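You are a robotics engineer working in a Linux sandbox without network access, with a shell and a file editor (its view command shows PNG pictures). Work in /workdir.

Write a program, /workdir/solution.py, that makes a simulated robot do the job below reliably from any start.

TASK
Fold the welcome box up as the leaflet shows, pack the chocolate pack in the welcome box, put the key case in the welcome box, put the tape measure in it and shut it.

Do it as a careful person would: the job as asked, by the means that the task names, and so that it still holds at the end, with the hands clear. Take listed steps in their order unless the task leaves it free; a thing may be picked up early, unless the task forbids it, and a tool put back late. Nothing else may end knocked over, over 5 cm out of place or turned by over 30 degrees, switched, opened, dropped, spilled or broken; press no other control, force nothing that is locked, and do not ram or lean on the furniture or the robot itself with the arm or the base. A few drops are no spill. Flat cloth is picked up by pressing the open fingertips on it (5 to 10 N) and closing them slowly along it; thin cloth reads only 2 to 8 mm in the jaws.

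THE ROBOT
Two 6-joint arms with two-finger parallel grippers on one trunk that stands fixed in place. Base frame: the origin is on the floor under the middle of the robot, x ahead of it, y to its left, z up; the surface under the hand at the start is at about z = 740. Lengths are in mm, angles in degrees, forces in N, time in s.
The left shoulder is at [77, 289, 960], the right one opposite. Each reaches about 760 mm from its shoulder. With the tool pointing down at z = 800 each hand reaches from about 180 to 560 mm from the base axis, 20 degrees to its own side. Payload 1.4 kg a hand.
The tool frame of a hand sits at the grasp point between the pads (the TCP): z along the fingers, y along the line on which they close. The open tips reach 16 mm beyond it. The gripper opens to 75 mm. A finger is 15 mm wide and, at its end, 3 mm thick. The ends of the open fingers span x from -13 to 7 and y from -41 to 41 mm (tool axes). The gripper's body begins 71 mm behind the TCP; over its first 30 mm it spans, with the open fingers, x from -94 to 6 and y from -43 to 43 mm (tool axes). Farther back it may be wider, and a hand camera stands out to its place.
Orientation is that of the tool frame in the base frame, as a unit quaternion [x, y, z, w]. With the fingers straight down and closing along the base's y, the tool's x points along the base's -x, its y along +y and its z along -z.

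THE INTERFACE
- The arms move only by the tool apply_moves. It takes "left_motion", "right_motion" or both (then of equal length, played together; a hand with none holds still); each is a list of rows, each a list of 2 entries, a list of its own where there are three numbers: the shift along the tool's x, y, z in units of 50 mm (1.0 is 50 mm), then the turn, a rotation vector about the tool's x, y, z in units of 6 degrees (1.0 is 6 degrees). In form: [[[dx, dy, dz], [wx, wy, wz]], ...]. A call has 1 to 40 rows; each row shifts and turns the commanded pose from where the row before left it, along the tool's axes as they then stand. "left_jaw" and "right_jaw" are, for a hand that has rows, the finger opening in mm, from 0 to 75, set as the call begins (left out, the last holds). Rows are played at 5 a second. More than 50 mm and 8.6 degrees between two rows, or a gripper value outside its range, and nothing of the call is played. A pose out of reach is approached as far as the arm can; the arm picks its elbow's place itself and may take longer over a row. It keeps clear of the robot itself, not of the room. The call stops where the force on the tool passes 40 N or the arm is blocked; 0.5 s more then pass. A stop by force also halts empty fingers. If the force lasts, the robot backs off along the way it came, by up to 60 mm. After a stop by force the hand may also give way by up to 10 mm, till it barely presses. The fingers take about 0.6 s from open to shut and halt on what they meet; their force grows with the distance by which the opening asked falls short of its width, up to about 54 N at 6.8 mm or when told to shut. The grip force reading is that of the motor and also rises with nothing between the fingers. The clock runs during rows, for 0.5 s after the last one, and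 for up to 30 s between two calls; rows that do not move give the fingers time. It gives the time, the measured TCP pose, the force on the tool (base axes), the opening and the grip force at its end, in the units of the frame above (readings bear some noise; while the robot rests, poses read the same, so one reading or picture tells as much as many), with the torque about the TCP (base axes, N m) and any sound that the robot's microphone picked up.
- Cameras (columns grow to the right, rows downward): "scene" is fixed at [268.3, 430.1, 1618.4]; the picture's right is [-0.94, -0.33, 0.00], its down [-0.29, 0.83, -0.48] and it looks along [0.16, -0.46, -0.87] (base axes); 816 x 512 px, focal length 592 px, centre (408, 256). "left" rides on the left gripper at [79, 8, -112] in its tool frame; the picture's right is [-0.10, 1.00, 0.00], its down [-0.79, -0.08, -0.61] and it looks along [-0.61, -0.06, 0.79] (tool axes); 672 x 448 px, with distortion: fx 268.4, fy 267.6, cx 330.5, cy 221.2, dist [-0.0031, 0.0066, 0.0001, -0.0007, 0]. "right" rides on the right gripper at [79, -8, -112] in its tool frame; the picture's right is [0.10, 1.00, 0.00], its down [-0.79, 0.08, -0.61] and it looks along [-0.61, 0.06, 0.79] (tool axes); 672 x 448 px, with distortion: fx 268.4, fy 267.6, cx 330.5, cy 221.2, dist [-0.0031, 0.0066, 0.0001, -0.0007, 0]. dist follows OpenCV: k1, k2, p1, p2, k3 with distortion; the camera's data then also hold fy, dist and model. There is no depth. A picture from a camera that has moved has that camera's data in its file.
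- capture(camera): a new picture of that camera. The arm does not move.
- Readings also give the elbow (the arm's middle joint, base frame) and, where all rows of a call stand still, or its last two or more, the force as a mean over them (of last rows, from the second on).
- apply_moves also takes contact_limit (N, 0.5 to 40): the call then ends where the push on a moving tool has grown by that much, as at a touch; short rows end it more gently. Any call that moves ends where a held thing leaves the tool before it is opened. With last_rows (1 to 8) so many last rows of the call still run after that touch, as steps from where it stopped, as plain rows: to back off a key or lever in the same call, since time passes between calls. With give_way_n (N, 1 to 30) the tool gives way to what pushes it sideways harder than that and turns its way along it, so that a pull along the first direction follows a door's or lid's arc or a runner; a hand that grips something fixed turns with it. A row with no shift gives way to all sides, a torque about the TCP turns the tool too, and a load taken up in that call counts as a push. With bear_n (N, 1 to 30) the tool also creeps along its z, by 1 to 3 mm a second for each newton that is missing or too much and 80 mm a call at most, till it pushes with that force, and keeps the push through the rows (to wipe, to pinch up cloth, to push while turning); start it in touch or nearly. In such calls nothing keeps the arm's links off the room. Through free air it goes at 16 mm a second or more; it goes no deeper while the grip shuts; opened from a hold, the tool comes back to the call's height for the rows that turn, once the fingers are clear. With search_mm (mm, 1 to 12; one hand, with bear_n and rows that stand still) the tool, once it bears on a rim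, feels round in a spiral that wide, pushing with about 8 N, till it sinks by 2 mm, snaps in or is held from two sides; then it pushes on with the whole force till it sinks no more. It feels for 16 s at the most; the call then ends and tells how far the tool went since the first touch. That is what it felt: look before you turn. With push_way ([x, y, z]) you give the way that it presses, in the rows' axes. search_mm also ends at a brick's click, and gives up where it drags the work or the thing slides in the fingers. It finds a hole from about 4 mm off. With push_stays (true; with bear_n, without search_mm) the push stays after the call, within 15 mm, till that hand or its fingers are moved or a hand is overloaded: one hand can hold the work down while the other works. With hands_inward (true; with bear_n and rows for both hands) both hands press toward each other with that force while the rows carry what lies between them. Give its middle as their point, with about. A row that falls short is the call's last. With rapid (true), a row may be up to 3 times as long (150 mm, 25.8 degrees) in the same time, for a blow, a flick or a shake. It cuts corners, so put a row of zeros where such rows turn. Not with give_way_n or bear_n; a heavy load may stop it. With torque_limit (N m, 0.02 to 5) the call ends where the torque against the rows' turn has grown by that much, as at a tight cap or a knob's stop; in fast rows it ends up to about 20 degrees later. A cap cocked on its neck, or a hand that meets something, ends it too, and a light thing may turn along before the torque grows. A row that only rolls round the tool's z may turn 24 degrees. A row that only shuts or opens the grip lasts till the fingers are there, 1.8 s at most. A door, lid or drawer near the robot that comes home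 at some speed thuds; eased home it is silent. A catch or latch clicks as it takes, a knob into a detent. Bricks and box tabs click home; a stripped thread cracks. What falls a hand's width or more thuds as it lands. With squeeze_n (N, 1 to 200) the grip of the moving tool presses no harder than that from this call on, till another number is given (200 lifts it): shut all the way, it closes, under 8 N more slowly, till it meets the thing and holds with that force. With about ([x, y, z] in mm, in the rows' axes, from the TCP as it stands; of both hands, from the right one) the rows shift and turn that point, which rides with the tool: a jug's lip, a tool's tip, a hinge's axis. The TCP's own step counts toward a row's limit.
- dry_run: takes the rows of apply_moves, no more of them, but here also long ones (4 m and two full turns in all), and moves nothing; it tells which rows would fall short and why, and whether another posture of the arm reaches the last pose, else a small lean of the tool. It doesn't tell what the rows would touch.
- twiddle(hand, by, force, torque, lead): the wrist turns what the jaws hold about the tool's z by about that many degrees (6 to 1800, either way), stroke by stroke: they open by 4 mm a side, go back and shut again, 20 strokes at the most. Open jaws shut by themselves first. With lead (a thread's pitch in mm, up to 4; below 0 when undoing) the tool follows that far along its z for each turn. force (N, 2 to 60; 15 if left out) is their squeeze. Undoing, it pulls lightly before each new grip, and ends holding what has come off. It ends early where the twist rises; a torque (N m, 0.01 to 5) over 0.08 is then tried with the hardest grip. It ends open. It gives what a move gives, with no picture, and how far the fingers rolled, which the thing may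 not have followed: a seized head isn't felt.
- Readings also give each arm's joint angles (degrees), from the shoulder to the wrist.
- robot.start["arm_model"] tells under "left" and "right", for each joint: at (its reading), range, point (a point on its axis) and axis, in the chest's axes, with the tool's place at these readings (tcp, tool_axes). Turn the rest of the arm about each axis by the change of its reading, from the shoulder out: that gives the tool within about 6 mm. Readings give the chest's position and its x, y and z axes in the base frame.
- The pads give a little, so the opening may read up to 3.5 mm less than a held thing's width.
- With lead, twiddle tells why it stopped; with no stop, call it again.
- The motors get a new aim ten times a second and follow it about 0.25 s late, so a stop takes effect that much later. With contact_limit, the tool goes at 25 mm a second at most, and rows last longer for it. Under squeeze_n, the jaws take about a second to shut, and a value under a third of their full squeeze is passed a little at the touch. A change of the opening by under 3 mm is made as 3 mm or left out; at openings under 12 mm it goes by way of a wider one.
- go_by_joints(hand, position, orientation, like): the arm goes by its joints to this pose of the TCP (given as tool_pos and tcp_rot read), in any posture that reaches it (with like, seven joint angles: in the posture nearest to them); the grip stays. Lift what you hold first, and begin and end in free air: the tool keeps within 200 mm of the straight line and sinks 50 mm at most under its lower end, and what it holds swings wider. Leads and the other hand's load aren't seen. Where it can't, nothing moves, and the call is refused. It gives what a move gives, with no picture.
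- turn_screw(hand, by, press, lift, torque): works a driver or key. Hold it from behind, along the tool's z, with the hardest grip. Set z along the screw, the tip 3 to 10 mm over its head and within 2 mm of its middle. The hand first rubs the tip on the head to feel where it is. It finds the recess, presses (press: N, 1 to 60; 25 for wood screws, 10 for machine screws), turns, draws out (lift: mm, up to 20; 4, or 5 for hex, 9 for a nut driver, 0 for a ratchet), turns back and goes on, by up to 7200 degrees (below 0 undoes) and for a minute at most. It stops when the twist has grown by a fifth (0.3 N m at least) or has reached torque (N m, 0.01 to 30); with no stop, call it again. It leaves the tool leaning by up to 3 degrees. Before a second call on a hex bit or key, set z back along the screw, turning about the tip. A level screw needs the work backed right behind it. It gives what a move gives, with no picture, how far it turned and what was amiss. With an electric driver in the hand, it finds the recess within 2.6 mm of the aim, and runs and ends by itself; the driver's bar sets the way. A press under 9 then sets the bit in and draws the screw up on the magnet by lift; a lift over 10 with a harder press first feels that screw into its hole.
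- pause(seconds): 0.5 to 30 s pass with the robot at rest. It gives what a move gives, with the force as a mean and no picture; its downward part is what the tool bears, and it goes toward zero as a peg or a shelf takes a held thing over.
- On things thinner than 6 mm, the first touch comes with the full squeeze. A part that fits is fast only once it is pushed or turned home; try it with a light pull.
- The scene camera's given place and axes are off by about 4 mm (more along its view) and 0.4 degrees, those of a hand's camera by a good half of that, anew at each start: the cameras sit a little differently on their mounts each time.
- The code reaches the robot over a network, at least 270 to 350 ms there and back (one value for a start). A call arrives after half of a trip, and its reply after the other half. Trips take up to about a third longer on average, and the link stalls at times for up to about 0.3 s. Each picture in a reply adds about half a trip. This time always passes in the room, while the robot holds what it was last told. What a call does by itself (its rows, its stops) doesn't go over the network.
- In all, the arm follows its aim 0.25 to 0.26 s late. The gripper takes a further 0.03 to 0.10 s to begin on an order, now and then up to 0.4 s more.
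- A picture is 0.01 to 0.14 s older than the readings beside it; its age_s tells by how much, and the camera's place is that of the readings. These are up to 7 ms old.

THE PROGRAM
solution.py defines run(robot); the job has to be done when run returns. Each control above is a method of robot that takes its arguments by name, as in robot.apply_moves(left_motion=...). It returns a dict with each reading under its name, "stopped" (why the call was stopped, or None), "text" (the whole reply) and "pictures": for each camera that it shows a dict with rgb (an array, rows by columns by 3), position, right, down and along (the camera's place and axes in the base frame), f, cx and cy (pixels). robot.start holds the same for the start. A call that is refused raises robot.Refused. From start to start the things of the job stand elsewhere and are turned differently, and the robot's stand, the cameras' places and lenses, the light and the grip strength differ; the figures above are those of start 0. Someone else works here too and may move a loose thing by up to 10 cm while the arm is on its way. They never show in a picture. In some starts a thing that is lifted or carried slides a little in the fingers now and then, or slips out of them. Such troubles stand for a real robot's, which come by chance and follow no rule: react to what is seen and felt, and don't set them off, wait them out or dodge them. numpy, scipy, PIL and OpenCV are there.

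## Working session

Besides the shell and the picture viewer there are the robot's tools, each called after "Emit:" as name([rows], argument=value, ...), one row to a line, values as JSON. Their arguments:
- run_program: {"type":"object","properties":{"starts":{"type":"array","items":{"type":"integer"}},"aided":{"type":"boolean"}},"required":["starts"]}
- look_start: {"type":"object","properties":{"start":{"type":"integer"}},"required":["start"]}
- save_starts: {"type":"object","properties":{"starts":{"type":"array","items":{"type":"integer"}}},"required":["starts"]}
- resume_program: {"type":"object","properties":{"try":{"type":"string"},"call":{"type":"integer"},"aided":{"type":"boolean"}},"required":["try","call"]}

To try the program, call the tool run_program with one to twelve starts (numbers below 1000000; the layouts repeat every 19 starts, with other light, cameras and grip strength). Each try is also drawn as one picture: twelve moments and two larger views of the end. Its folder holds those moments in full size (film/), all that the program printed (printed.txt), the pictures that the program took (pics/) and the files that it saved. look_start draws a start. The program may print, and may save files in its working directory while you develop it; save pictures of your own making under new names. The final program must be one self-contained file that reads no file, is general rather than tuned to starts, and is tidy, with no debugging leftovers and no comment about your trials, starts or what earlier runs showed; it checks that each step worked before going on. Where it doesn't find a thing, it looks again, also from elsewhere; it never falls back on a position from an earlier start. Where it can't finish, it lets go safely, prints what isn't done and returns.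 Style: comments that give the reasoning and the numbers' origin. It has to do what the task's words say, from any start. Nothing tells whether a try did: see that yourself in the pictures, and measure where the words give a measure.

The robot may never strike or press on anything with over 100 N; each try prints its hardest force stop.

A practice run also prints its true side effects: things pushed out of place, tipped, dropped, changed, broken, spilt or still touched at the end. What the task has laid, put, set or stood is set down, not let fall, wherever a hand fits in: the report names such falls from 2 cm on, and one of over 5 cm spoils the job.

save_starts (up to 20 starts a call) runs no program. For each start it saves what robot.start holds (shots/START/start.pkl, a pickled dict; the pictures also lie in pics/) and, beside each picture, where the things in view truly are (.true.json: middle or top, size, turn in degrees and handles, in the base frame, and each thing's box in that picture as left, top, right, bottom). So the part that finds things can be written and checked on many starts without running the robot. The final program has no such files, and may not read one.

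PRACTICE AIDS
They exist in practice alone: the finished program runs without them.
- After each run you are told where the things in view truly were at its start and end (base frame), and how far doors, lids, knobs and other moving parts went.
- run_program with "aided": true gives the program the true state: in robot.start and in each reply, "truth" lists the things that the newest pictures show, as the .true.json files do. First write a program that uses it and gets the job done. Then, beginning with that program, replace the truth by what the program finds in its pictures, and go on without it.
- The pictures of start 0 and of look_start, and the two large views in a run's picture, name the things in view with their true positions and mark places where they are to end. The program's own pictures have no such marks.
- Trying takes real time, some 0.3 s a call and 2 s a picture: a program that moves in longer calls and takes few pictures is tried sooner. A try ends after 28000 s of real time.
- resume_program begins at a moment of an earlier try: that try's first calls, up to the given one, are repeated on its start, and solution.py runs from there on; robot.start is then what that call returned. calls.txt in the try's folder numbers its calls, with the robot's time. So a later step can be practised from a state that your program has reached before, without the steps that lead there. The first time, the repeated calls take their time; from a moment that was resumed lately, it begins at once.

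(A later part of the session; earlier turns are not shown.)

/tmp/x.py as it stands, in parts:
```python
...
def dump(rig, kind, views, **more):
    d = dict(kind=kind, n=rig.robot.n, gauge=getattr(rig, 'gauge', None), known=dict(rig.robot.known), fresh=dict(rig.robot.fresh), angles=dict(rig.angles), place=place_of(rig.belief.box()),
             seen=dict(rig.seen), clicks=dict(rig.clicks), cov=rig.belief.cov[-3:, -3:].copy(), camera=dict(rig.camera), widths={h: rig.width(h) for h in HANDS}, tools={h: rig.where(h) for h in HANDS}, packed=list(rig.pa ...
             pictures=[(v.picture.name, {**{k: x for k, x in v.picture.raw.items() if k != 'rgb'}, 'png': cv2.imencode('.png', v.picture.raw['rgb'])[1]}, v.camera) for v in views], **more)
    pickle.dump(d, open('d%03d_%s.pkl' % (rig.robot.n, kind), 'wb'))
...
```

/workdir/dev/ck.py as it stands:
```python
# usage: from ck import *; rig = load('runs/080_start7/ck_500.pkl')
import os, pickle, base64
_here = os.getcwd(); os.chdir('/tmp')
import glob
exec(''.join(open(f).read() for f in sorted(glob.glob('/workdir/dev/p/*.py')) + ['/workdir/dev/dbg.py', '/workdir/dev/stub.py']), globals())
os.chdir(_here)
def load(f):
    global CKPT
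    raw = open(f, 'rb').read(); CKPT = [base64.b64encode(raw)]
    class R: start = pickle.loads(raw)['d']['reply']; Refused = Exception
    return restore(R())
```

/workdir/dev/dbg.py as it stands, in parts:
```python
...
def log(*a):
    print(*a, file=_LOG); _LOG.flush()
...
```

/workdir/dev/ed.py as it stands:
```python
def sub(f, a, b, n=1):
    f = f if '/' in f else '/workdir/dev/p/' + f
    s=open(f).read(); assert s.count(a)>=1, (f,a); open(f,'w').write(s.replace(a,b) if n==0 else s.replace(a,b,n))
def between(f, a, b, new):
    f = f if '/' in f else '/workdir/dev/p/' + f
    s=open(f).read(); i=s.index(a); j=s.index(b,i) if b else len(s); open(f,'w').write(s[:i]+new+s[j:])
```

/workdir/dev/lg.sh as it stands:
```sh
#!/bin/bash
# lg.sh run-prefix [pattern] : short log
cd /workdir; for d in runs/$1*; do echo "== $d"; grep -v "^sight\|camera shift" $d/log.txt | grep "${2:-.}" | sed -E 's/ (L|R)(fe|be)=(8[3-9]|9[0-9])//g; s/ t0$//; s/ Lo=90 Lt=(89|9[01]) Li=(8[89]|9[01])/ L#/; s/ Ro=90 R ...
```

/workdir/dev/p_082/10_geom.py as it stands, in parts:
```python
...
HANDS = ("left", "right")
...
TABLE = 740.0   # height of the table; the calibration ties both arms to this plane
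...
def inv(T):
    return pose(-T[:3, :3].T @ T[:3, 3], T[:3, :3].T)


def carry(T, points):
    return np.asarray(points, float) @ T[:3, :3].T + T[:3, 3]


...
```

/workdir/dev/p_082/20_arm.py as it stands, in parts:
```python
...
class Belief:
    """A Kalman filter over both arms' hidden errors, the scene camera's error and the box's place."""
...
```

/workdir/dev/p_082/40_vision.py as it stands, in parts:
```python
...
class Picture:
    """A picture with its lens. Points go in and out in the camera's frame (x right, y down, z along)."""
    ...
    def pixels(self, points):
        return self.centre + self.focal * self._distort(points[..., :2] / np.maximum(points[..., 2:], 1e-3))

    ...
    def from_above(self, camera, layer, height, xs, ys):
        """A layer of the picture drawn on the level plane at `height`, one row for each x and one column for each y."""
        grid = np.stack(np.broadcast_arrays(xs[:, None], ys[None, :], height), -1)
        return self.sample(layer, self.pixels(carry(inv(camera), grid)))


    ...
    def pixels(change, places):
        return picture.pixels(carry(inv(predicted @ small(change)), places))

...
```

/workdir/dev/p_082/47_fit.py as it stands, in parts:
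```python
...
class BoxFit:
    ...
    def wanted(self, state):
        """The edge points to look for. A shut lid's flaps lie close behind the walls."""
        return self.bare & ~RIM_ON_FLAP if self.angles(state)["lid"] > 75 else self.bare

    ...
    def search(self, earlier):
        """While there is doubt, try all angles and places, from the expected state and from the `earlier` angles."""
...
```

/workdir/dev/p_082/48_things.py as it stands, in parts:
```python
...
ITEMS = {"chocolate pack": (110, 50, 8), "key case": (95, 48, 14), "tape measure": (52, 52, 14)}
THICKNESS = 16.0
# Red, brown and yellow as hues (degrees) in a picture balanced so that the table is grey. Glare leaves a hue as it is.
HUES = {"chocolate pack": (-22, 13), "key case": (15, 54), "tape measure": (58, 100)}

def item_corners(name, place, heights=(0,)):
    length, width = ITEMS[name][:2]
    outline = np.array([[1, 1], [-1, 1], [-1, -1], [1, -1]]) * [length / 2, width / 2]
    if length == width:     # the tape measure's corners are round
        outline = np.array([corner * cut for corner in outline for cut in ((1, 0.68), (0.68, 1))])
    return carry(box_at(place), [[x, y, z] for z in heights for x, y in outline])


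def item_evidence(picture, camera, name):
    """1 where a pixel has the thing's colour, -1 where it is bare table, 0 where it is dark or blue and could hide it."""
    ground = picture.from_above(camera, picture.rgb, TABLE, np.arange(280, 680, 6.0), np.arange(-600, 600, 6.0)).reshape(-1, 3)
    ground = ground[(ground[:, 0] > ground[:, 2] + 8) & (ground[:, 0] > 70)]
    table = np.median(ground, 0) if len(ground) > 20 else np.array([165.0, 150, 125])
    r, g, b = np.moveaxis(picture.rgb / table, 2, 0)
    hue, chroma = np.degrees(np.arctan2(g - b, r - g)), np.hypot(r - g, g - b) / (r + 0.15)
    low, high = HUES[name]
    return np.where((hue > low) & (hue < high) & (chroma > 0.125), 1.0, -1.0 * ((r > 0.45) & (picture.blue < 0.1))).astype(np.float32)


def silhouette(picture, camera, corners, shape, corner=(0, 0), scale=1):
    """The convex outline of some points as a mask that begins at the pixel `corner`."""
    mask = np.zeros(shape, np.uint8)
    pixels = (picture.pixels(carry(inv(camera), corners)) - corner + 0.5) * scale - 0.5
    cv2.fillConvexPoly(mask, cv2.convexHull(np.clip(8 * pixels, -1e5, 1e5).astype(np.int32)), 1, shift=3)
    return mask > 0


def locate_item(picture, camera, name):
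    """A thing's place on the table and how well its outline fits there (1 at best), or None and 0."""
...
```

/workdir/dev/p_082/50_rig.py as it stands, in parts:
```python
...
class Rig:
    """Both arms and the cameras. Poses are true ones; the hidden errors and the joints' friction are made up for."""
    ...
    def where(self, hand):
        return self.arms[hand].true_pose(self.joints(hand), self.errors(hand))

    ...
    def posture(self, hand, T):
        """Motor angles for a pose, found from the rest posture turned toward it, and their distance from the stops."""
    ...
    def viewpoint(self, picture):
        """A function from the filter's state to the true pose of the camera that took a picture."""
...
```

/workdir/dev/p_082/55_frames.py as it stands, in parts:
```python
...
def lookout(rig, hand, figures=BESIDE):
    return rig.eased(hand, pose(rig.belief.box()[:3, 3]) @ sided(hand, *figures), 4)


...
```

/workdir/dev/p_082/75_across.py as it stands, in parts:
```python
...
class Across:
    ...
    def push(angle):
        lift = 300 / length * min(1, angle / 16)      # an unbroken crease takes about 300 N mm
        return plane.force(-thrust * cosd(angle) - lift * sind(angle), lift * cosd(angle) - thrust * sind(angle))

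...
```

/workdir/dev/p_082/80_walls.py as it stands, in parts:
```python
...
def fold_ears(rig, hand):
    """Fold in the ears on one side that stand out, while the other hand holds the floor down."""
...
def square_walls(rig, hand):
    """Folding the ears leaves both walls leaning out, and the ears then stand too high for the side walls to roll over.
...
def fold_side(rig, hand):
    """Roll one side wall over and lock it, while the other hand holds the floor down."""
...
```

View /tmp/m.png

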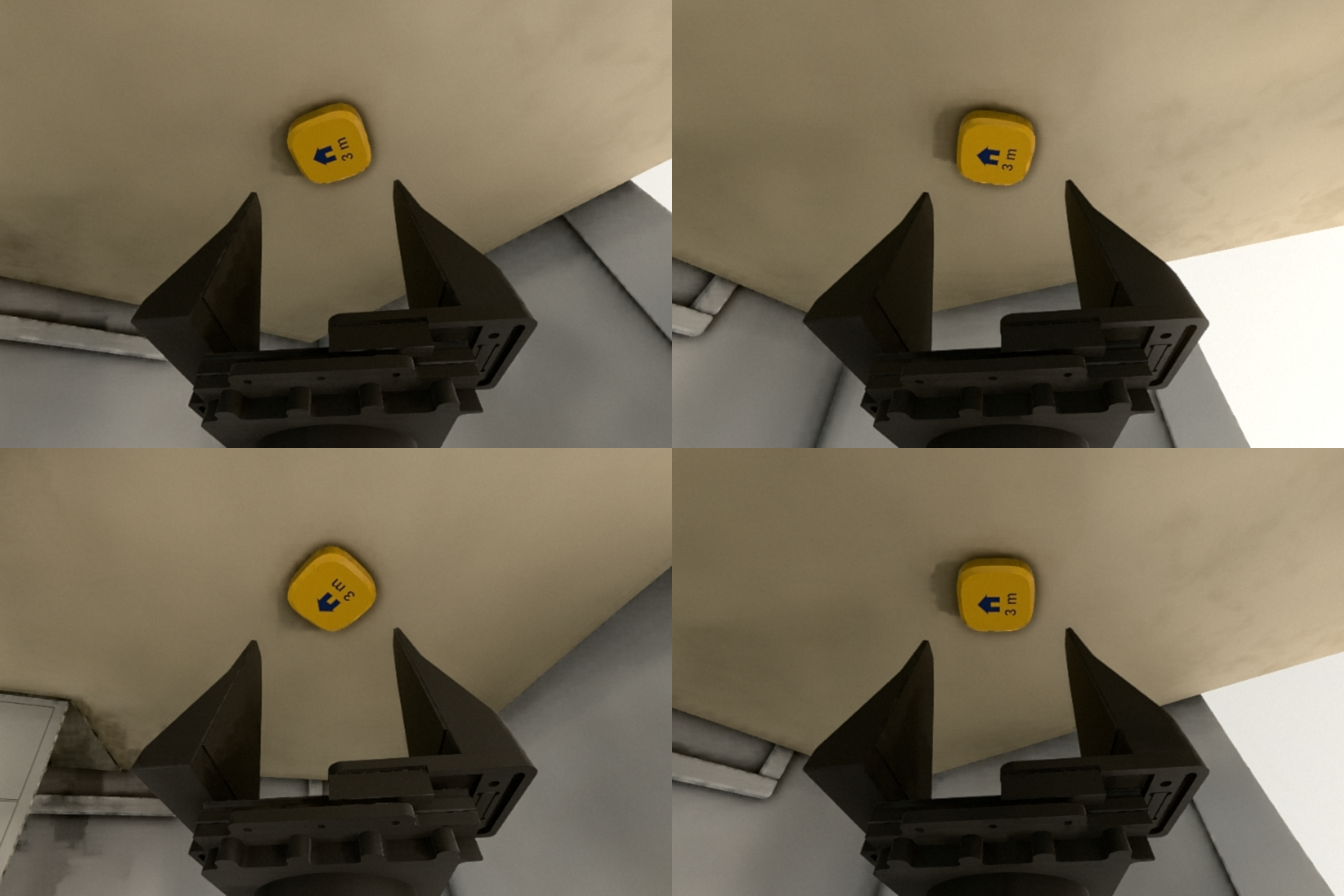

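```bash
cd /workdir/dev; cat > /tmp/tape.py <<'E'
import sys; sys.path.insert(0,'/workdir/dev')
from ck import *
import json
def pic(run, n, name):
    d=json.load(open(f'/workdir/runs/{run}/pics/{n:03d}_{name}.json')); d['rgb']=cv2.imread(f'/workdir/runs/{run}/pics/{n:03d}_{name}.png')[...,::-1]
    return d
if __name__=='__main__':
    print(json.load(open('/workdir/runs/090_start13/pics/420_left.json')))
    rig=load('/workdir/runs/090_start13/ck_367.pkl')
    out=[]
    for n in (420,422,424,426):
        P=Picture('left',pic('090_start13',n,'left')); cam=rig.viewpoint(P)(rig.belief.mean)
        ev=item_evidence(P,cam,'tape measure'); place,fit=locate_item(P,cam,'tape measure'); print(place,fit)
        im=P.rgb[...,::-1].astype(np.uint8).copy()
        e=np.dstack([(ev+1)*127]*3).astype(np.uint8)
        px=P.pixels(carry(inv(cam),item_corners('tape measure',place,(0,THICKNESS))))
        a=[cv2.resize(x[70:220,250:400],None,fx=2,fy=2) for x in (im,e)]
        for x in a: cv2.polylines(x,[cv2.convexHull(((px-[250,70]+.5)*2).astype(np.int32))],True,(0,0,255),1)
        out.append(np.vstack(a))
    cv2.imwrite('/tmp/m.png',np.hstack(out))
E
python3 /tmp/tape.py
```

```text
{'position': [432.7, 226.0, 911.5], 'right': [-0.5426, 0.8373, 0.0663], 'down': [0.5835, 0.3189, 0.7468], 'along': [0.6042, 0.444, -0.6616], 'f': 268.4, 'cx': 330.5, 'cy': 221.2, 'fy': 267.6, 'dist': [-0.0031, 0.0066, 0.0001, -0.0007, 0], 'model': 'radial', 'age_s': 0.031}
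[509.2 289.8  73. ] 0.8455455132343448
[510.8 288.   16. ] 0.8009569377990431
[507.7 292.1  63. ] 0.8794529262086515
[509.9 288.3   0. ] 0.8012870820907236
```

View /tmp/m.png

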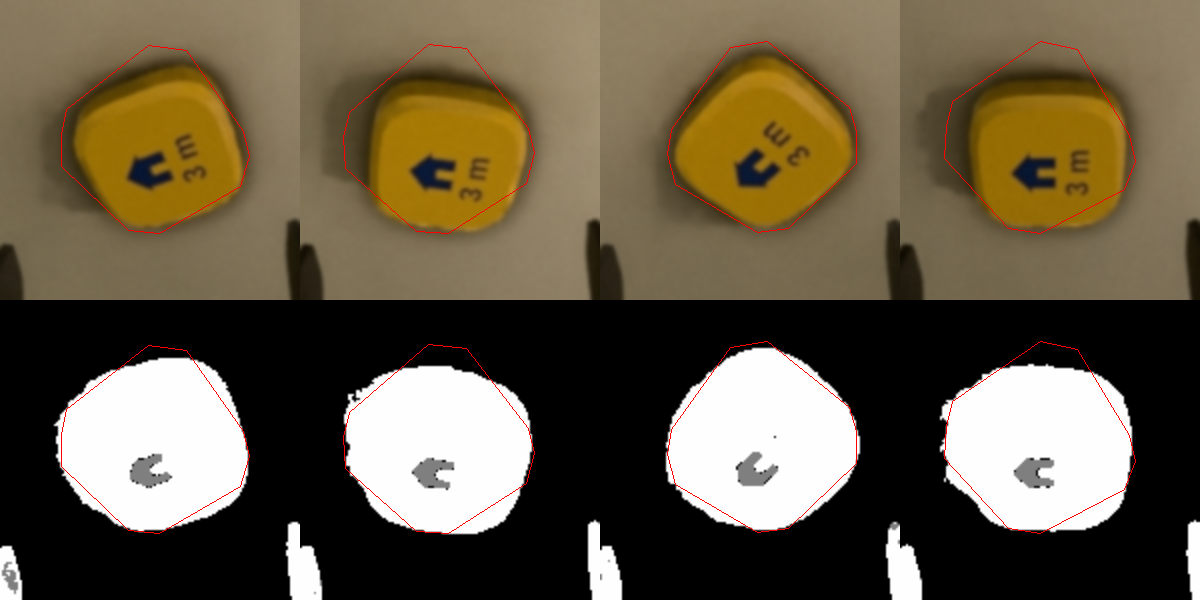

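```bash
cd /workdir/dev; cat > /tmp/chroma.py <<'E'
import sys; sys.path.insert(0,'/workdir/dev')
from ck import *
import json, glob
def layers(picture, camera):
    ground = picture.from_above(camera, picture.rgb, TABLE, np.arange(280, 680, 6.0), np.arange(-600, 600, 6.0)).reshape(-1, 3)
    ground = ground[(ground[:, 0] > ground[:, 2] + 8) & (ground[:, 0] > 70)]
    table = np.median(ground, 0) if len(ground) > 20 else np.array([165.0, 150, 125])
    r, g, b = np.moveaxis(picture.rgb / table, 2, 0)
    return np.degrees(np.arctan2(g - b, r - g)), np.hypot(r - g, g - b) / (r + 0.15), r
res={n:[] for n in ITEMS}
for run in sorted(glob.glob('/workdir/runs/09*')+glob.glob('/workdir/runs/080*')+glob.glob('/workdir/runs/077*')):
    cks=sorted(glob.glob(run+'/ck_*.pkl'))
    rig=load(cks[0])
    fs=sorted(glob.glob(run+'/pics/*.json'))
    fs=[f for f in fs if int(f.split('/')[-1][:3])>46][::2]
    for f in fs:
        d=json.load(open(f)); d['rgb']=cv2.imread(f[:-4]+'png')[...,::-1]; name=f.split('_')[-1][:-5]
        P=Picture(name,d)
        try: cam=rig.viewpoint(P)(rig.belief.mean)
        except Exception as e: continue
        for it in ITEMS:
            place,fit=locate_item(P,cam,it)
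            if fit>0.7:
                h,c,r=layers(P,cam)
                m=silhouette(P,cam,item_corners(it,place,(0,THICKNESS)),c.shape)
                inner=cv2.erode(m.astype(np.uint8),np.ones((5,5)))>0
                k=int(np.sqrt(m.sum())/3)|1
                outer=(cv2.dilate(m.astype(np.uint8),np.ones((k+4,k+4)))>0)&~(cv2.dilate(m.astype(np.uint8),np.ones((5,5)))>0)
                ok=(h>HUES[it][0])&(h<HUES[it][1])
                res[it].append((run.split('/')[-1],f.split('/')[-1][:-5],*np.percentile(c[inner],[15,50]),np.percentile((c*ok)[outer],90),fit))
pickle.dump(res,open('/tmp/chroma.pkl','wb'))
np.set_printoptions(precision=2)
for it,l in res.items():
    a=np.array([x[2:] for x in l]); print(it,len(l)); 
    for j,w in enumerate(('in15','in50','out90')): print('  ',w,np.percentile(a[:,j],[0,2,10,50,90,98,100]))
    print('  low',[(x[0],x[1],round(x[3],2)) for x in sorted(l,key=lambda x:x[3])[:4]])
E
time python3 /tmp/chroma.py
```

```text
chocolate pack 130
   in15 [0.06 0.08 0.28 0.43 0.53 0.57 0.59]
   in50 [0.35 0.36 0.47 0.51 0.63 0.66 0.68]
   out90 [0.   0.   0.   0.   0.01 0.02 0.56]
  low [('090_start5', '193_left', np.float64(0.35)), ('090_start5', '292_left', np.float64(0.36)), ('090_start5', '215_left', np.float64(0.36)), ('090_start5', '172_left', np.float64(0.37))]
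key case 97
   in15 [0.2  0.21 0.27 0.34 0.42 0.43 0.45]
   in50 [0.24 0.32 0.35 0.39 0.45 0.48 0.5 ]
   out90 [0.   0.   0.   0.   0.02 0.03 0.03]
  low [('080_start7', '276_right', np.float64(0.24)), ('077_start1', '223_right', np.float64(0.32)), ('077_start1', '197_right', np.float64(0.32)), ('077_start1', '329_right', np.float64(0.33))]
tape measure 146
   in15 [0.17 0.25 0.38 0.48 0.53 0.54 0.55]
   in50 [0.29 0.35 0.53 0.59 0.68 0.69 0.69]
   out90 [0.   0.   0.   0.02 0.08 0.1  0.14]
  low [('090_start12', '340_right', np.float64(0.29)), ('090_start12', '239_right', np.float64(0.29)), ('080_start16', '226_right', np.float64(0.35)), ('080_start16', '251_right', np.float64(0.35))]
real	0m26.719s
user	0m26.403s
sys	0m0.601s
```

```bash
cd /workdir/dev; python3 - <<'E'
from ed import *
sub('48_things.py', '''# Red, brown and yellow as hues (degrees) in a picture balanced so that the table is grey. Glare leaves a hue as it is.
HUES = {"chocolate pack": (-22, 13), "key case": (15, 54), "tape measure": (58, 100)}''',
'''# Red, brown and yellow as ranges of hue (degrees) and least chroma, in a picture balanced so that the table is grey.
# Glare leaves a hue as it is. Shadows are yellowish, with a chroma of up to 0.15; the tape measure has about 0.6.
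COLOURS = {"chocolate pack": (-22, 13, 0.125), "key case": (15, 54, 0.125), "tape measure": (58, 100, 0.22)}''')
sub('48_things.py', '''    low, high = HUES[name]
    return np.where((hue > low) & (hue < high) & (chroma > 0.125), 1.0, -1.0 * ((r > 0.45) & (picture.blue < 0.1))).astype(np.float32)''',
'''    low, high, least = COLOURS[name]
    bare = (r > 0.45) & (picture.blue < 0.1)
    return np.where((hue > low) & (hue < high) & (chroma > least), 1.0, -1.0 * bare).astype(np.float32)''')
E
grep -n HUES p/*.py; python3 /tmp/tape.py | tail -4; sed -i 's/HUES/COLOURS/g' /tmp/chroma.py; python3 /tmp/chroma.py | grep -A3 tape
python3 - <<'E'
import pickle, numpy as np
r=pickle.load(open('/tmp/chroma.pkl','rb'))
for it,l in r.items(): print(it, np.percentile([x[5] for x in l],[5,25,50,75]).round(2))
E
```

```text
[508.8 292.1  59. ] 0.899670510708402
[510.6 292.6  63.5] 0.8867003367003367
[508.2 292.1  59. ] 0.9021808851828095
[510.1 292.1  62. ] 0.8862403419365444
tape measure 140
   in15 [0.34 0.38 0.41 0.49 0.53 0.54 0.55]
   in50 [0.47 0.51 0.54 0.6  0.68 0.69 0.69]
   out90 [0.   0.   0.   0.02 0.09 0.11 0.14]
chocolate pack [0.74 0.88 0.93 0.95]
key case [0.74 0.79 0.84 0.88]
tape measure [0.76 0.8  0.84 0.88]
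```

```bash
cd /workdir; sed -n '57,64p' runs/090_start2/calls.txt | tr '\n' ';'; ls runs/090_start2/*.pkl | head -5; ls runs/090_start10/ck*.pkl | head -5; grep -h -B1 -A1 " in L" runs/090_start{3,5,8,9,12,13}/log.txt | grep " in L\|there" | grep -v "lid=" | cut -c1-150
```

```text
57 107.4 s capture;58 111.0 s apply_moves;59 112.2 s apply_moves;60 113.3 s apply_moves;61 114.3 s apply_moves;62 115.6 s apply_moves;63 116.8 s apply_moves;64 118.6 s apply_moves;runs/090_start2/ck_042.pkl
runs/090_start2/ck_057.pkl
runs/090_start2/ck_073.pkl
runs/090_start2/ck_084.pkl
runs/090_start2/ck_116.pkl
runs/090_start10/ck_040.pkl
runs/090_start10/ck_055.pkl
runs/090_start10/ck_071.pkl
runs/090_start10/ck_088.pkl
runs/090_start10/ck_099.pkl
#100 in L (-75,171,-1) d(-13,20,-2) F(1.2,-3.0,-2.9) R (62,-158,-2) d(0,-7,-2) F(-0.4,1.3,-1.6) |  box 471,-99,741 y-23 t0
#101 there L (-65,158,2) d(-11,3,-1) F(1.4,-0.8,-1.7) R (65,-158,-2) d(10,-5,-2) F(-1.2,-0.0,-1.3) |  box 424,6,742 y-86 t0
#63 in L (-65,160,-1) d(-3,9,-1) F(0.6,-1.9,-2.5) R (68,-172,-1) d(6,-21,-1) F(-1.5,2.6,-2.3) |  box 353,147,742 y-26 t0
#64 there L (-64,158,1) d(-17,-1,-2) F(2.1,-0.3,-2.7) R (64,-158,-2) d(10,-6,-2) F(-1.2,0.5,-1.8) |  box 401,4,742 y-86 t0
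#62 in L (63,163,-1) d(1,12,-1) F(-0.8,-2.0,-1.7) R (-70,-162,-1) d(-8,-11,-1) F(0.6,2.0,-2.1) |  box 349,-24,742 y6 t0
#63 there L (65,158,-1) d(18,8,-1) F(-2.0,-0.2,-2.6) R (-65,-158,2) d(-9,1,-1) F(1.2,-0.2,-2.8) |  box 401,2,742 y85 t0
#75 in L (64,158,-1) d(2,7,-1) F(-0.2,-1.8,-1.4) R (-74,-170,-1) d(-12,-19,-1) F(0.0,2.7,-5.3) |  box 336,62,741 y7 t0
#76 there L (65,158,-1) d(16,10,-1) F(-1.8,-0.8,-2.6) R (-65,-158,1) d(-8,2,-2) F(0.7,0.5,-2.3) |  box 397,1,742 y86 t0
#81 in L (63,171,-1) d(1,20,-2) F(-1.3,-2.0,-1.8) R (-66,-159,-2) d(-4,-8,-2) F(0.8,1.7,-1.8) |  box 400,-140,742 y12 t0
#82 there L (65,158,-3) d(9,4,-3) F(-0.9,0.2,-0.5) R (-65,-158,1) d(-13,-5,-1) F(1.7,0.6,-2.8) | Lbe=-1 Lo=-2 box 399,-4,742 y86 t0
#80 in L (-69,166,-1) d(-8,15,-1) F(1.1,-2.9,-2.8) R (63,-164,-2) d(1,-13,-2) F(-0.9,1.9,-0.5) |  box 375,-6,742 y-33 t0
#81 there L (-64,157,2) d(-6,0,-1) F(0.8,-0.2,-2.1) R (64,-157,-2) d(14,-6,-2) F(-1.8,0.2,-2.0) |  box 402,-3,742 y-86 t0
```

```bash
cd /workdir; dev/lg.sh 090_start13 . 130 | grep -B2 -A2 "STOP.*force"; dev/lg.sh 090_start8 . 130 | grep -B2 -A2 "STOP.*force"; dev/lg.sh 090_start12 . 170 | sed -n '/rolling the left/,/bending/p' | grep -v "^   #.*fit\|left the tool" | head -60
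```

```text
#242 roll 135 L (13,84,36) d(-9,0,-7) F(0.7,-0.5,-1.7) H(0,1,19) | F=87 B=85 Lo=90 Lt=94 Li=45 Rbe=80 box 408,5 y-2
#243 roll 150 L (23,89,25) d(-11,1,-9) F(1.5,-0.6,-2.7) H(0,0,18) | F=87 B=86 Lo=90 Lt=98 Li=55 Rbe=80 box 408,5 y-2
   #246 STOP row 2 (right hand): the force on the tool passed its limit at 40 N [0.1, 0.2, 1.1] [-0.5, -0.7, -0.1]
   #249 STOP row 1 (left hand): the held thing left the tool [-0.6, -0.1, -0.5] [0.2, 0.4, -0.1]
   #251 STOP row 3 (left hand): the held thing left the tool [-0.1, 0.9, -0.3] [0.9, -0.2, -0.1]
--
#309 roll 135 R (11,-83,37) d(-11,1,-5) F(1.6,0.2,-2.8) H(0,0,20) | F=88 L# Ro=90 Rt=100 Ri=35 box 413,0 y-3
#310 roll 150 R (23,-90,26) d(-11,-2,-8) F(0.8,0.4,-1.7) H(-1,1,20) | F=88 L# Ro=90 Rt=99 Ri=52 box 413,0 y-3
   #312 STOP row 2 (left hand): the force on the tool passed its limit at 40 N [-0.9, -0.5, -0.2] [-1.1, -1.7, 1.2]
   #315 STOP row 2 (right hand): the held thing left the tool [-0.1, 0.0, -0.3] [-0.9, -0.8, 0.4]
   #318 STOP row 2 (right hand): the held thing left the tool [0.1, -1.3, -0.2] [-0.1, 0.5, 0.2]
#293 roll 135 R (10,-84,36) d(-12,0,-6) F(2.3,0.6,-3.7) H(0,0,18) | F=88 L# Ro=90 Rt=100 Ri=36 box 412,6 y-3
#294 roll 150 R (21,-91,25) d(-13,-3,-8) F(2.9,1.1,-4.5) H(1,-1,18) | F=88 L# Ro=90 Rt=100 Ri=55 box 413,6 y-3
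   #297 STOP row 2 (left hand): the force on the tool passed its limit at 40 N [-0.4, 0.1, 1.2] [-0.6, 0.1, -0.7]
   #301 STOP row 2 (right hand): the held thing left the tool [0.0, -1.1, 0.2] [-0.2, 0.7, -0.1]
#302 squeezed 0 9.4 5 R (32,-98,20) d(-2,1,-1) F(0.9,0.0,-0.6) H(0,0,12) | F=88 L# Ro=90 Rt=80 Ri=100 box 416,10 y-2
>> rolling the left side wall
#224 thrust L (-6,226,2) d(-2,-3,-1) F(-0.3,-6.1,1.5) H(-2,-5,21) | F=86 B=85 Lbe=82 box 393,6 y-1
#225 lifted L (-6,210,55) d(-2,-10,6) F(0.4,-5.1,-0.0) H(-1,-5,20) | F=86 B=85 Lbe=82 Lo=3 Lt=21 Li=17 box 393,6 y-1
#227 let go L (-6,251,53) d(-2,0,1) F(0.1,0.0,0.4) H(-2,-3,22) | F=86 B=85 lid=-2 Lt=7 Li=4 Rw=10 box 393,6 y-1
#229 under L (-4,216,37) d(0,3,0) F(0.7,-2.1,-1.1) H(-2,-2,19) | F=86 B=85 Lbe=82 Lo=3 Lt=9 Li=6 box 393,6 y-1
#230 pinch 2.0 L (-5,221,35) d(-1,3,1) F(0.7,-2.6,-2.1) H(-1,-1,20) | F=86 B=85 Lbe=82 Lo=5 Lt=15 Li=12 box 393,6 y-1
#231 swung L (-6,111,125) d(-2,4,4) F(0.3,-2.5,0.3) H(-2,-2,21) | F=86 B=83 Lo=87 Lt=2 Li=-6 box 393,6 y-1
#237 behind L (-8,219,53) d(-4,2,-2) F(1.2,-2.8,-1.9) H(-2,-1,20) | F=86 B=83 Lbe=82 Lo=47 Lt=7 Li=-1 box 393,7 y-1
#238 roll L (-11,115,97) d(-7,2,-2) F(2.2,-4.5,-5.6) H(-2,-2,21) | F=86 B=82 Lo=90 Lt=16 Li=6 box 393,7 y-1
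#239 roll L (-11,91,77) d(-7,0,-2) F(1.6,-1.7,-5.1) H(-1,-1,18) | F=86 B=82 Lo=90 Lt=53 Li=14 box 393,7 y-1
#240 roll 90 L (-10,83,68) d(-6,2,-3) F(0.6,-1.0,-3.0) H(-2,0,20) | F=86 B=82 Lo=90 Lt=63 Li=27 box 393,7 y-1
#241 roll 105 L (-6,78,60) d(-8,-2,-3) F(1.4,-0.4,-3.5) H(-1,-2,20) | F=86 B=82 Lo=90 Lt=67 Li=37 box 393,7 y-1
#242 roll 120 L (1,79,50) d(-10,-3,-3) F(0.4,0.2,-1.1) H(-1,0,20) | F=86 B=83 Lo=90 Lt=72 Li=47 box 393,7 y-1
#243 roll 135 L (11,83,36) d(-11,-1,-7) F(0.2,0.3,-1.1) H(-2,0,20) | F=86 B=83 Lo=90 Lt=78 Li=59 box 393,7 y-1
#244 roll 150 L (19,89,26) d(-15,1,-7) F(3.4,-0.6,-5.2) H(-1,-1,21) | F=86 B=84 Lo=90 Lt=83 Li=69 box 393,6 y-1
#252 squeezed 0 9.2 7 L (33,100,24) d(-1,1,3) F(0.7,-0.2,-0.9) H(0,-1,13) | F=86 B=84 Lo=90 Lt=69 Li=111 box 396,5 y-2
#255 squeezed 10 10.0 14 L (32,99,18) d(-2,0,-0) F(-1.0,0.8,-3.9) H(0,-1,14) | F=86 B=84 Lo=90 Lt=69 Li=110 box 396,5 y-2
#258 squeezed 12 8.6 26 L (31,99,17) d(-3,0,-1) F(-0.5,0.7,-5.5) H(0,-1,14) | F=86 B=84 Lo=90 Lt=70 Li=110 box 396,5 y-2
#261 squeezed 16 10.4 5 L (30,98,16) d(-4,-1,-2) F(0.1,1.0,-8.1) H(1,0,14) | F=86 B=84 Lo=90 Lt=69 Li=110 box 396,5 y-2
#264 squeezed 16 8.8 25 L (30,98,16) d(-4,-1,-2) F(0.9,0.8,-9.1) H(0,-1,15) | F=86 B=84 Lo=90 Lt=70 Li=110 box 396,5 y-2
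#267 squeezed 20 9.8 11 L (29,99,15) d(-5,0,-3) F(-1.3,1.4,-8.0) H(-1,0,13) | F=86 B=84 Lo=90 Lt=69 Li=110 box 396,5 y-2
#270 squeezed 0 8.6 36 L (35,100,21) d(1,1,-0) F(-2.2,0.4,2.6) H(-1,-1,16) | F=86 B=84 Lo=90 Lt=69 Li=111 box 396,5 y-2
#273 squeezed 20 10.0 22 L (30,98,15) d(-4,-1,-3) F(-2.8,1.9,-6.5) H(0,-1,13) | F=86 B=84 Lo=90 Lt=69 Li=110 box 396,5 y-2
#276 squeezed 24 10.6 4 L (27,99,12) d(-7,0,-6) F(-0.6,1.7,-11.9) H(-1,-2,14) | F=86 B=84 Lo=90 Lt=69 Li=110 box 396,5 y-2
#279 squeezed 24 10.6 7 L (27,99,12) d(-7,0,-6) F(-0.4,1.7,-12.4) H(-1,-1,13) | F=86 B=84 Lo=90 Lt=69 Li=110 box 396,5 y-2
#281 pressed L (26,99,10) d(-8,0,-8) F(-1.1,2.1,-12.8) H(0,-1,14) | F=86 B=84 Lo=90 Lt=70 Li=109 box 396,5 y-2
#283 pressed L (26,98,11) d(-8,-1,-7) F(0.0,1.9,-14.3) H(0,-2,14) | F=86 B=84 Lo=90 Lt=70 Li=109 box 396,5 y-2
#295 seen 4v q0.93? err (-2.0,-0.2,0.1) Lfe+4 Lbe-11 Lt-11 Li-15 Rt+3 | lid=-2 tuck=-1 Lo=90 Lt=69 Li=109 Rw=10 box 396,5 y-2
>> rolling the left side wall
#302 raised L (-8,85,85) d(-4,-1,1) F(0.6,-2.7,-0.4) H(-2,-3,20) | F=86 B=82 Lo=90 Lt=44 Li=66 box 396,5 y-2
#303 roll 90 L (-12,86,62) d(-8,5,-10) F(-0.3,-0.8,-0.1) H(-2,-2,21) | F=86 B=82 Lo=78 Lt=45 Li=66 box 396,5 y-2
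#304 roll 105 L (-9,81,55) d(-11,1,-8) F(0.6,-0.4,-0.1) H(-2,0,20) | F=86 B=82 Lo=84 Lt=44 Li=74 box 396,5 y-2
#305 roll 120 L (1,83,46) d(-10,1,-7) F(1.4,-0.8,-1.7) H(-2,-2,21) | F=86 B=83 Lo=85 Lt=50 Li=79 box 396,5 y-2
#306 roll 135 L (13,87,43) d(-9,3,1) F(5.0,-2.1,-8.0) H(-2,0,22) | F=86 B=83 Lo=87 Lt=56 Li=80 box 397,5 y-3
#307 roll 150 L (22,89,22) d(-12,1,-11) F(2.7,-0.8,-4.2) H(-1,-2,21) | F=86 B=83 Lo=88 Lt=65 Li=91 box 397,5 y-3
#313 squeezed 0 9.0 10 L (32,101,22) d(-2,2,1) F(0.8,-0.2,-1.7) H(-2,-1,15) | F=86 B=83 Lo=90 Lt=69 Li=111 box 397,5 y-3
#317 squeezed 10 9.2 6 L (32,98,18) d(-2,-1,-0) F(-0.2,0.7,-5.2) H(-1,0,13) | F=86 B=83 Lo=90 Lt=72 Li=108 box 399,3 y-3
#320 squeezed 12 8.8 26 L (32,98,17) d(-2,-1,-1) F(-1.2,1.1,-4.8) H(-1,1,13) | F=86 B=83 Lo=90 Lt=70 Li=110 box 399,3 y-3
#323 squeezed 16 9.6 25 L (30,97,16) d(-4,-2,-2) F(-1.5,1.4,-6.6) H(0,0,12) | F=86 B=83 Lo=90 Lt=69 Li=110 box 399,3 y-3
#326 squeezed 16 8.8 26 L (31,98,16) d(-3,-1,-2) F(-1.9,1.4,-5.8) H(0,1,13) | F=86 B=83 Lo=90 Lt=71 Li=110 box 399,3 y-3
#329 squeezed 20 9.6 28 L (29,97,14) d(-5,-2,-4) F(-1.9,1.8,-7.7) H(0,0,12) | F=86 B=83 Lo=90 Lt=69 Li=110 box 399,3 y-3
#332 squeezed 0 8.6 37 L (34,99,20) d(0,0,-1) F(-1.5,0.4,1.9) H(0,1,13) | F=86 B=83 Lo=90 Lt=70 Li=110 box 399,3 y-3
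#335 squeezed 20 9.0 12 L (29,98,14) d(-5,-1,-4) F(-0.5,1.4,-9.5) H(-1,0,14) | F=85 B=83 Lo=90 Lt=76 Li=104 box 399,3 y-3
   #336 ['heard: click, click']
#337 pressed L (26,97,10) d(-8,-2,-8) F(-0.1,2.1,-13.7) H(-2,-1,13) | F=87 B=87 L# box 399,3 y-3
#339 pressed L (26,96,10) d(-8,-3,-8) F(-0.3,2.3,-13.6) H(-1,0,13) | F=88 B=88 L# box 399,3 y-3
#348 seen 2v q0.97 err (-2.0,-0.1,0.4) Rt+4 Ri-3 | L# Rw=10 box 399,3 y-3
>> bending the lid back
```

```bash
cd /workdir; python3 - <<'E'
import glob,re
for f in sorted(glob.glob('runs/0[789]*/log.txt')):
    L=open(f).read().split('\n'); i=0
    for i,l in enumerate(L):
        if l.startswith('>> rolling'):
            side=l.split()[3][0].upper(); blk=[]
            for m in L[i+1:]:
                if m.startswith('>>'): break
                blk.append(m)
            pre=[m for m in blk if 'thrust' in m or 'pinch' in m][:1]; r=[m for m in blk if 'roll 150' in m][:1]
            g=lambda m,k:(re.search(r'\b%s=(-?\d+)'%k,m) or [0,'?'])[1]
            sq=[m for m in blk if 'squeezed' in m]
            print(f.split('/')[1],side,'pre',*[(g(m,'F'),g(m,'B'),g(m,side+'fe'),g(m,side+'be')) for m in pre],'r150',*[(g(m,'F'),g(m,'B'),g(m,side+'t'),g(m,side+'i')) for m in r],'n',len(sq),'t0',g(sq[0],side+'t') if sq else '', 'click' if any('click' in m for m in blk) else 'NONE')
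E
```

```text
071_start0 L pre ('86', '85', '88', '85') r150 ('86', '85', '95', '58') n 2 t0 70 click
071_start0 R pre ('88', '88', '87', '?') r150 ('88', '?', '99', '51') n 1 t0 82 click
077_start1 L pre ('84', '85', '90', '86') r150 ('85', '85', '95', '58') n 8 t0 70 click
077_start1 R pre ('88', '88', '89', '?') r150 ('88', '?', '100', '53') n 1 t0 81 click
077_start11 L pre ('85', '85', '89', '86') r150 ('86', '86', '97', '56') n 2 t0 76 click
077_start11 R pre ('88', '88', '90', '?') r150 ('88', '?', '100', '52') n 1 t0 81 click
077_start4 L pre ('85', '86', '88', '88') r150 ('86', '86', '98', '56') n 0 t0  NONE
080_start16 L pre ('85', '84', '93', '85') r150 ('85', '85', '92', '60') n 2 t0 75 click
080_start16 R pre ('88', '88', '92', '?') r150 ('88', '?', '100', '53') n 3 t0 69 click
080_start4 L pre ('85', '86', '88', '87') r150 ('86', '86', '98', '55') n 2 t0 70 click
080_start4 R pre ('88', '88', '91', '?') r150 ('88', '?', '100', '55') n 1 t0 82 click
080_start6 L pre ('85', '86', '87', '86') r150 ('86', '86', '96', '54') n 2 t0 70 click
080_start6 R pre ('88', '88', '?', '83') r150 ('88', '?', '99', '54') n 1 t0 78 click
080_start7 L pre ('86', '84', '89', '86') r150 ('86', '85', '93', '60') n 2 t0 70 click
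080_start7 R pre ('88', '88', '?', '82') r150 ('88', '?', '100', '53') n 1 t0 81 click
090_start10 L pre ('86', '85', '91', '84') r150 ('86', '84', '91', '61') n 2 t0 72 click
090_start10 R pre ('88', '88', '?', '83') r150 ('88', '?', '100', '51') n 1 t0 77 click
090_start12 L pre ('86', '85', '91', '82') r150 ('86', '84', '83', '69') n 10 t0 69 NONE
090_start12 L pre r150 ('86', '83', '65', '91') n 8 t0 69 click
090_start12 R pre ('88', '88', '90', '?') r150 ('88', '?', '99', '51') n 1 t0 82 click
090_start13 L pre ('87', '85', '89', '86') r150 ('87', '86', '98', '55') n 2 t0 70 click
090_start13 R pre ('88', '88', '?', '80') r150 ('88', '?', '99', '52') n 1 t0 81 click
090_start2 L pre ('86', '85', '91', '85') r150 ('86', '85', '96', '56') n 4 t0 70 click
090_start2 R pre ('88', '88', '90', '?') r150 ('88', '?', '100', '53') n 1 t0 82 click
090_start5 L pre ('86', '84', '87', '88') r150 ('86', '85', '96', '58') n 2 t0 70 click
090_start5 R pre ('88', '88', '88', '?') r150 ('88', '?', '100', '55') n 1 t0 81 click
090_start8 L pre ('86', '85', '91', '84') r150 ('86', '85', '94', '60') n 2 t0 71 click
090_start8 R pre ('88', '88', '90', '?') r150 ('88', '?', '100', '55') n 1 t0 80 click
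090_start9 L pre ('85', '85', '88', '90') r150 ('86', '86', '97', '56') n 1 t0 82 click
090_start9 R pre ('88', '88', '89', '?') r150 ('88', '?', '100', '53') n 2 t0 78 click
```

```bash
cd /workdir/dev; cat > reach.py <<'E'
import sys; sys.path.insert(0,'/workdir/dev')
from ck import *
import ck, glob, copy
from multiprocessing import Pool
G=ck.__dict__
G['log']=G['state']=G['probe']=lambda *a,**k:None
Rig._play=lambda *a,**k:None; Rig.wait=lambda *a:None; Rig.settle=lambda *a,**k:None
Rig.width=lambda s,h:2.2; Rig.where=lambda s,h:s.goal[h]; Rig.firmer=lambda s,h:s.push[h]
G['flap_is_inside']=lambda *a:True
STEPS={'folding the left ears in':lambda r:fold_ears(r,'left'),'folding the right ears in':lambda r:fold_ears(r,'right'),
 'setting the walls upright':lambda r:square_walls(r,'right'),'rolling the left side wall':lambda r:fold_side(r,'left'),'rolling the right side wall':lambda r:fold_side(r,'right'),
 'bending the lid back':open_lid,'folding the wings in':swing_wings,'squaring the wings':clamp_wings,'folding the tuck flap':crease_tuck,'shutting the lid':shut_lid,
 'folding the back wall up':fold_back,'folding the front wall up':fold_front}
def cks(run):
    L=[l[3:].strip() for l in open(run+'/log.txt') if l.startswith('>>')]
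    d={}
    for w,f in zip(L,sorted(glob.glob(run+'/ck_*.pkl'))): d.setdefault(w,f)
    return d
def ok(f,what,place):
    rig=load(f); rig.belief.mean[Belief.PART['box']]=place
    for h in HANDS:
        rig.goal[h]=lookout(rig,h); rig.wanted[h]=rig.posture(h,rig.goal[h])[0]
    try: STEPS[what](rig); return True
    except Snag as e: return False
def limit(a):
    f,what,base,axis,sign,top=a
    e=np.eye(3)[axis]*sign
    if not ok(f,what,base): return -1
    lo,hi=0,top
    if ok(f,what,base+hi*e): return top
    for _ in range(4):
        m=(lo+hi)/2
        if ok(f,what,base+m*e): lo=m
        else: hi=m
    return lo
if __name__=='__main__':
    runs=['/workdir/runs/'+r for r in sys.argv[1].split(',')]
    whats=[w for w in STEPS if len(sys.argv)<3 or re.search(sys.argv[2],w)]
    with Pool(os.cpu_count()) as p:
        for what in whats:
            jobs=[]
            for run in runs:
                f=cks(run).get(what)
                if not f: continue
                base=np.array([405.,0,0]) if 'wall up' not in what else np.array([400.,0,load(f).room.turned[2]])
                jobs+=[(f,what,base,ax,s,top) for ax,top in ((0,64),(1,64),(2,16)) for s in (1,-1)]
            r=np.array(p.map(limit,jobs)).reshape(-1,6)
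            print('%-28s'%what,'+x -x +y -y +yaw -yaw min',r.min(0).round(),'max',r.max(0).round(),flush=True)
E
nproc; time python3 reach.py 090_start2,090_start5,090_start10,090_start12
```

```text
2
folding the left ears in     +x -x +y -y +yaw -yaw min [32. 64. 64. 64. 16.  5.] max [44. 64. 64. 64. 16.  7.]
folding the right ears in    +x -x +y -y +yaw -yaw min [20. 64. 64. 64.  3. 16.] max [44. 64. 64. 64.  7. 16.]
setting the walls upright    +x -x +y -y +yaw -yaw min [52. 64. 64. 64.  8. 16.] max [64. 64. 64. 64. 13. 16.]
rolling the left side wall   +x -x +y -y +yaw -yaw min [64 64 64 64 16 16] max [64 64 64 64 16 16]
rolling the right side wall  +x -x +y -y +yaw -yaw min [64 64 64 64 16 16] max [64 64 64 64 16 16]
bending the lid back         +x -x +y -y +yaw -yaw min [64 64 64 64 16 16] max [64 64 64 64 16 16]
folding the wings in         +x -x +y -y +yaw -yaw min [64 64 64 64 16 16] max [64 64 64 64 16 16]
squaring the wings           +x -x +y -y +yaw -yaw min [64. 64. 64. 64. 14. 16.] max [64. 64. 64. 64. 16. 16.]
folding the tuck flap        +x -x +y -y +yaw -yaw min [40. 64. 64. 64. 16.  6.] max [64. 64. 64. 64. 16. 13.]
shutting the lid             +x -x +y -y +yaw -yaw min [64. 64. 64. 64. 12. 16.] max [64. 64. 64. 64. 16. 16.]
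folding the back wall up     +x -x +y -y +yaw -yaw min [52. 64. 64. 64. 11. 13.] max [56. 64. 64. 64. 16. 16.]
folding the front wall up    +x -x +y -y +yaw -yaw min [64 64 64 64 16 16] max [64 64 64 64 16 16]
real	1m8.150s
user	2m9.732s
sys	0m0.122s
```

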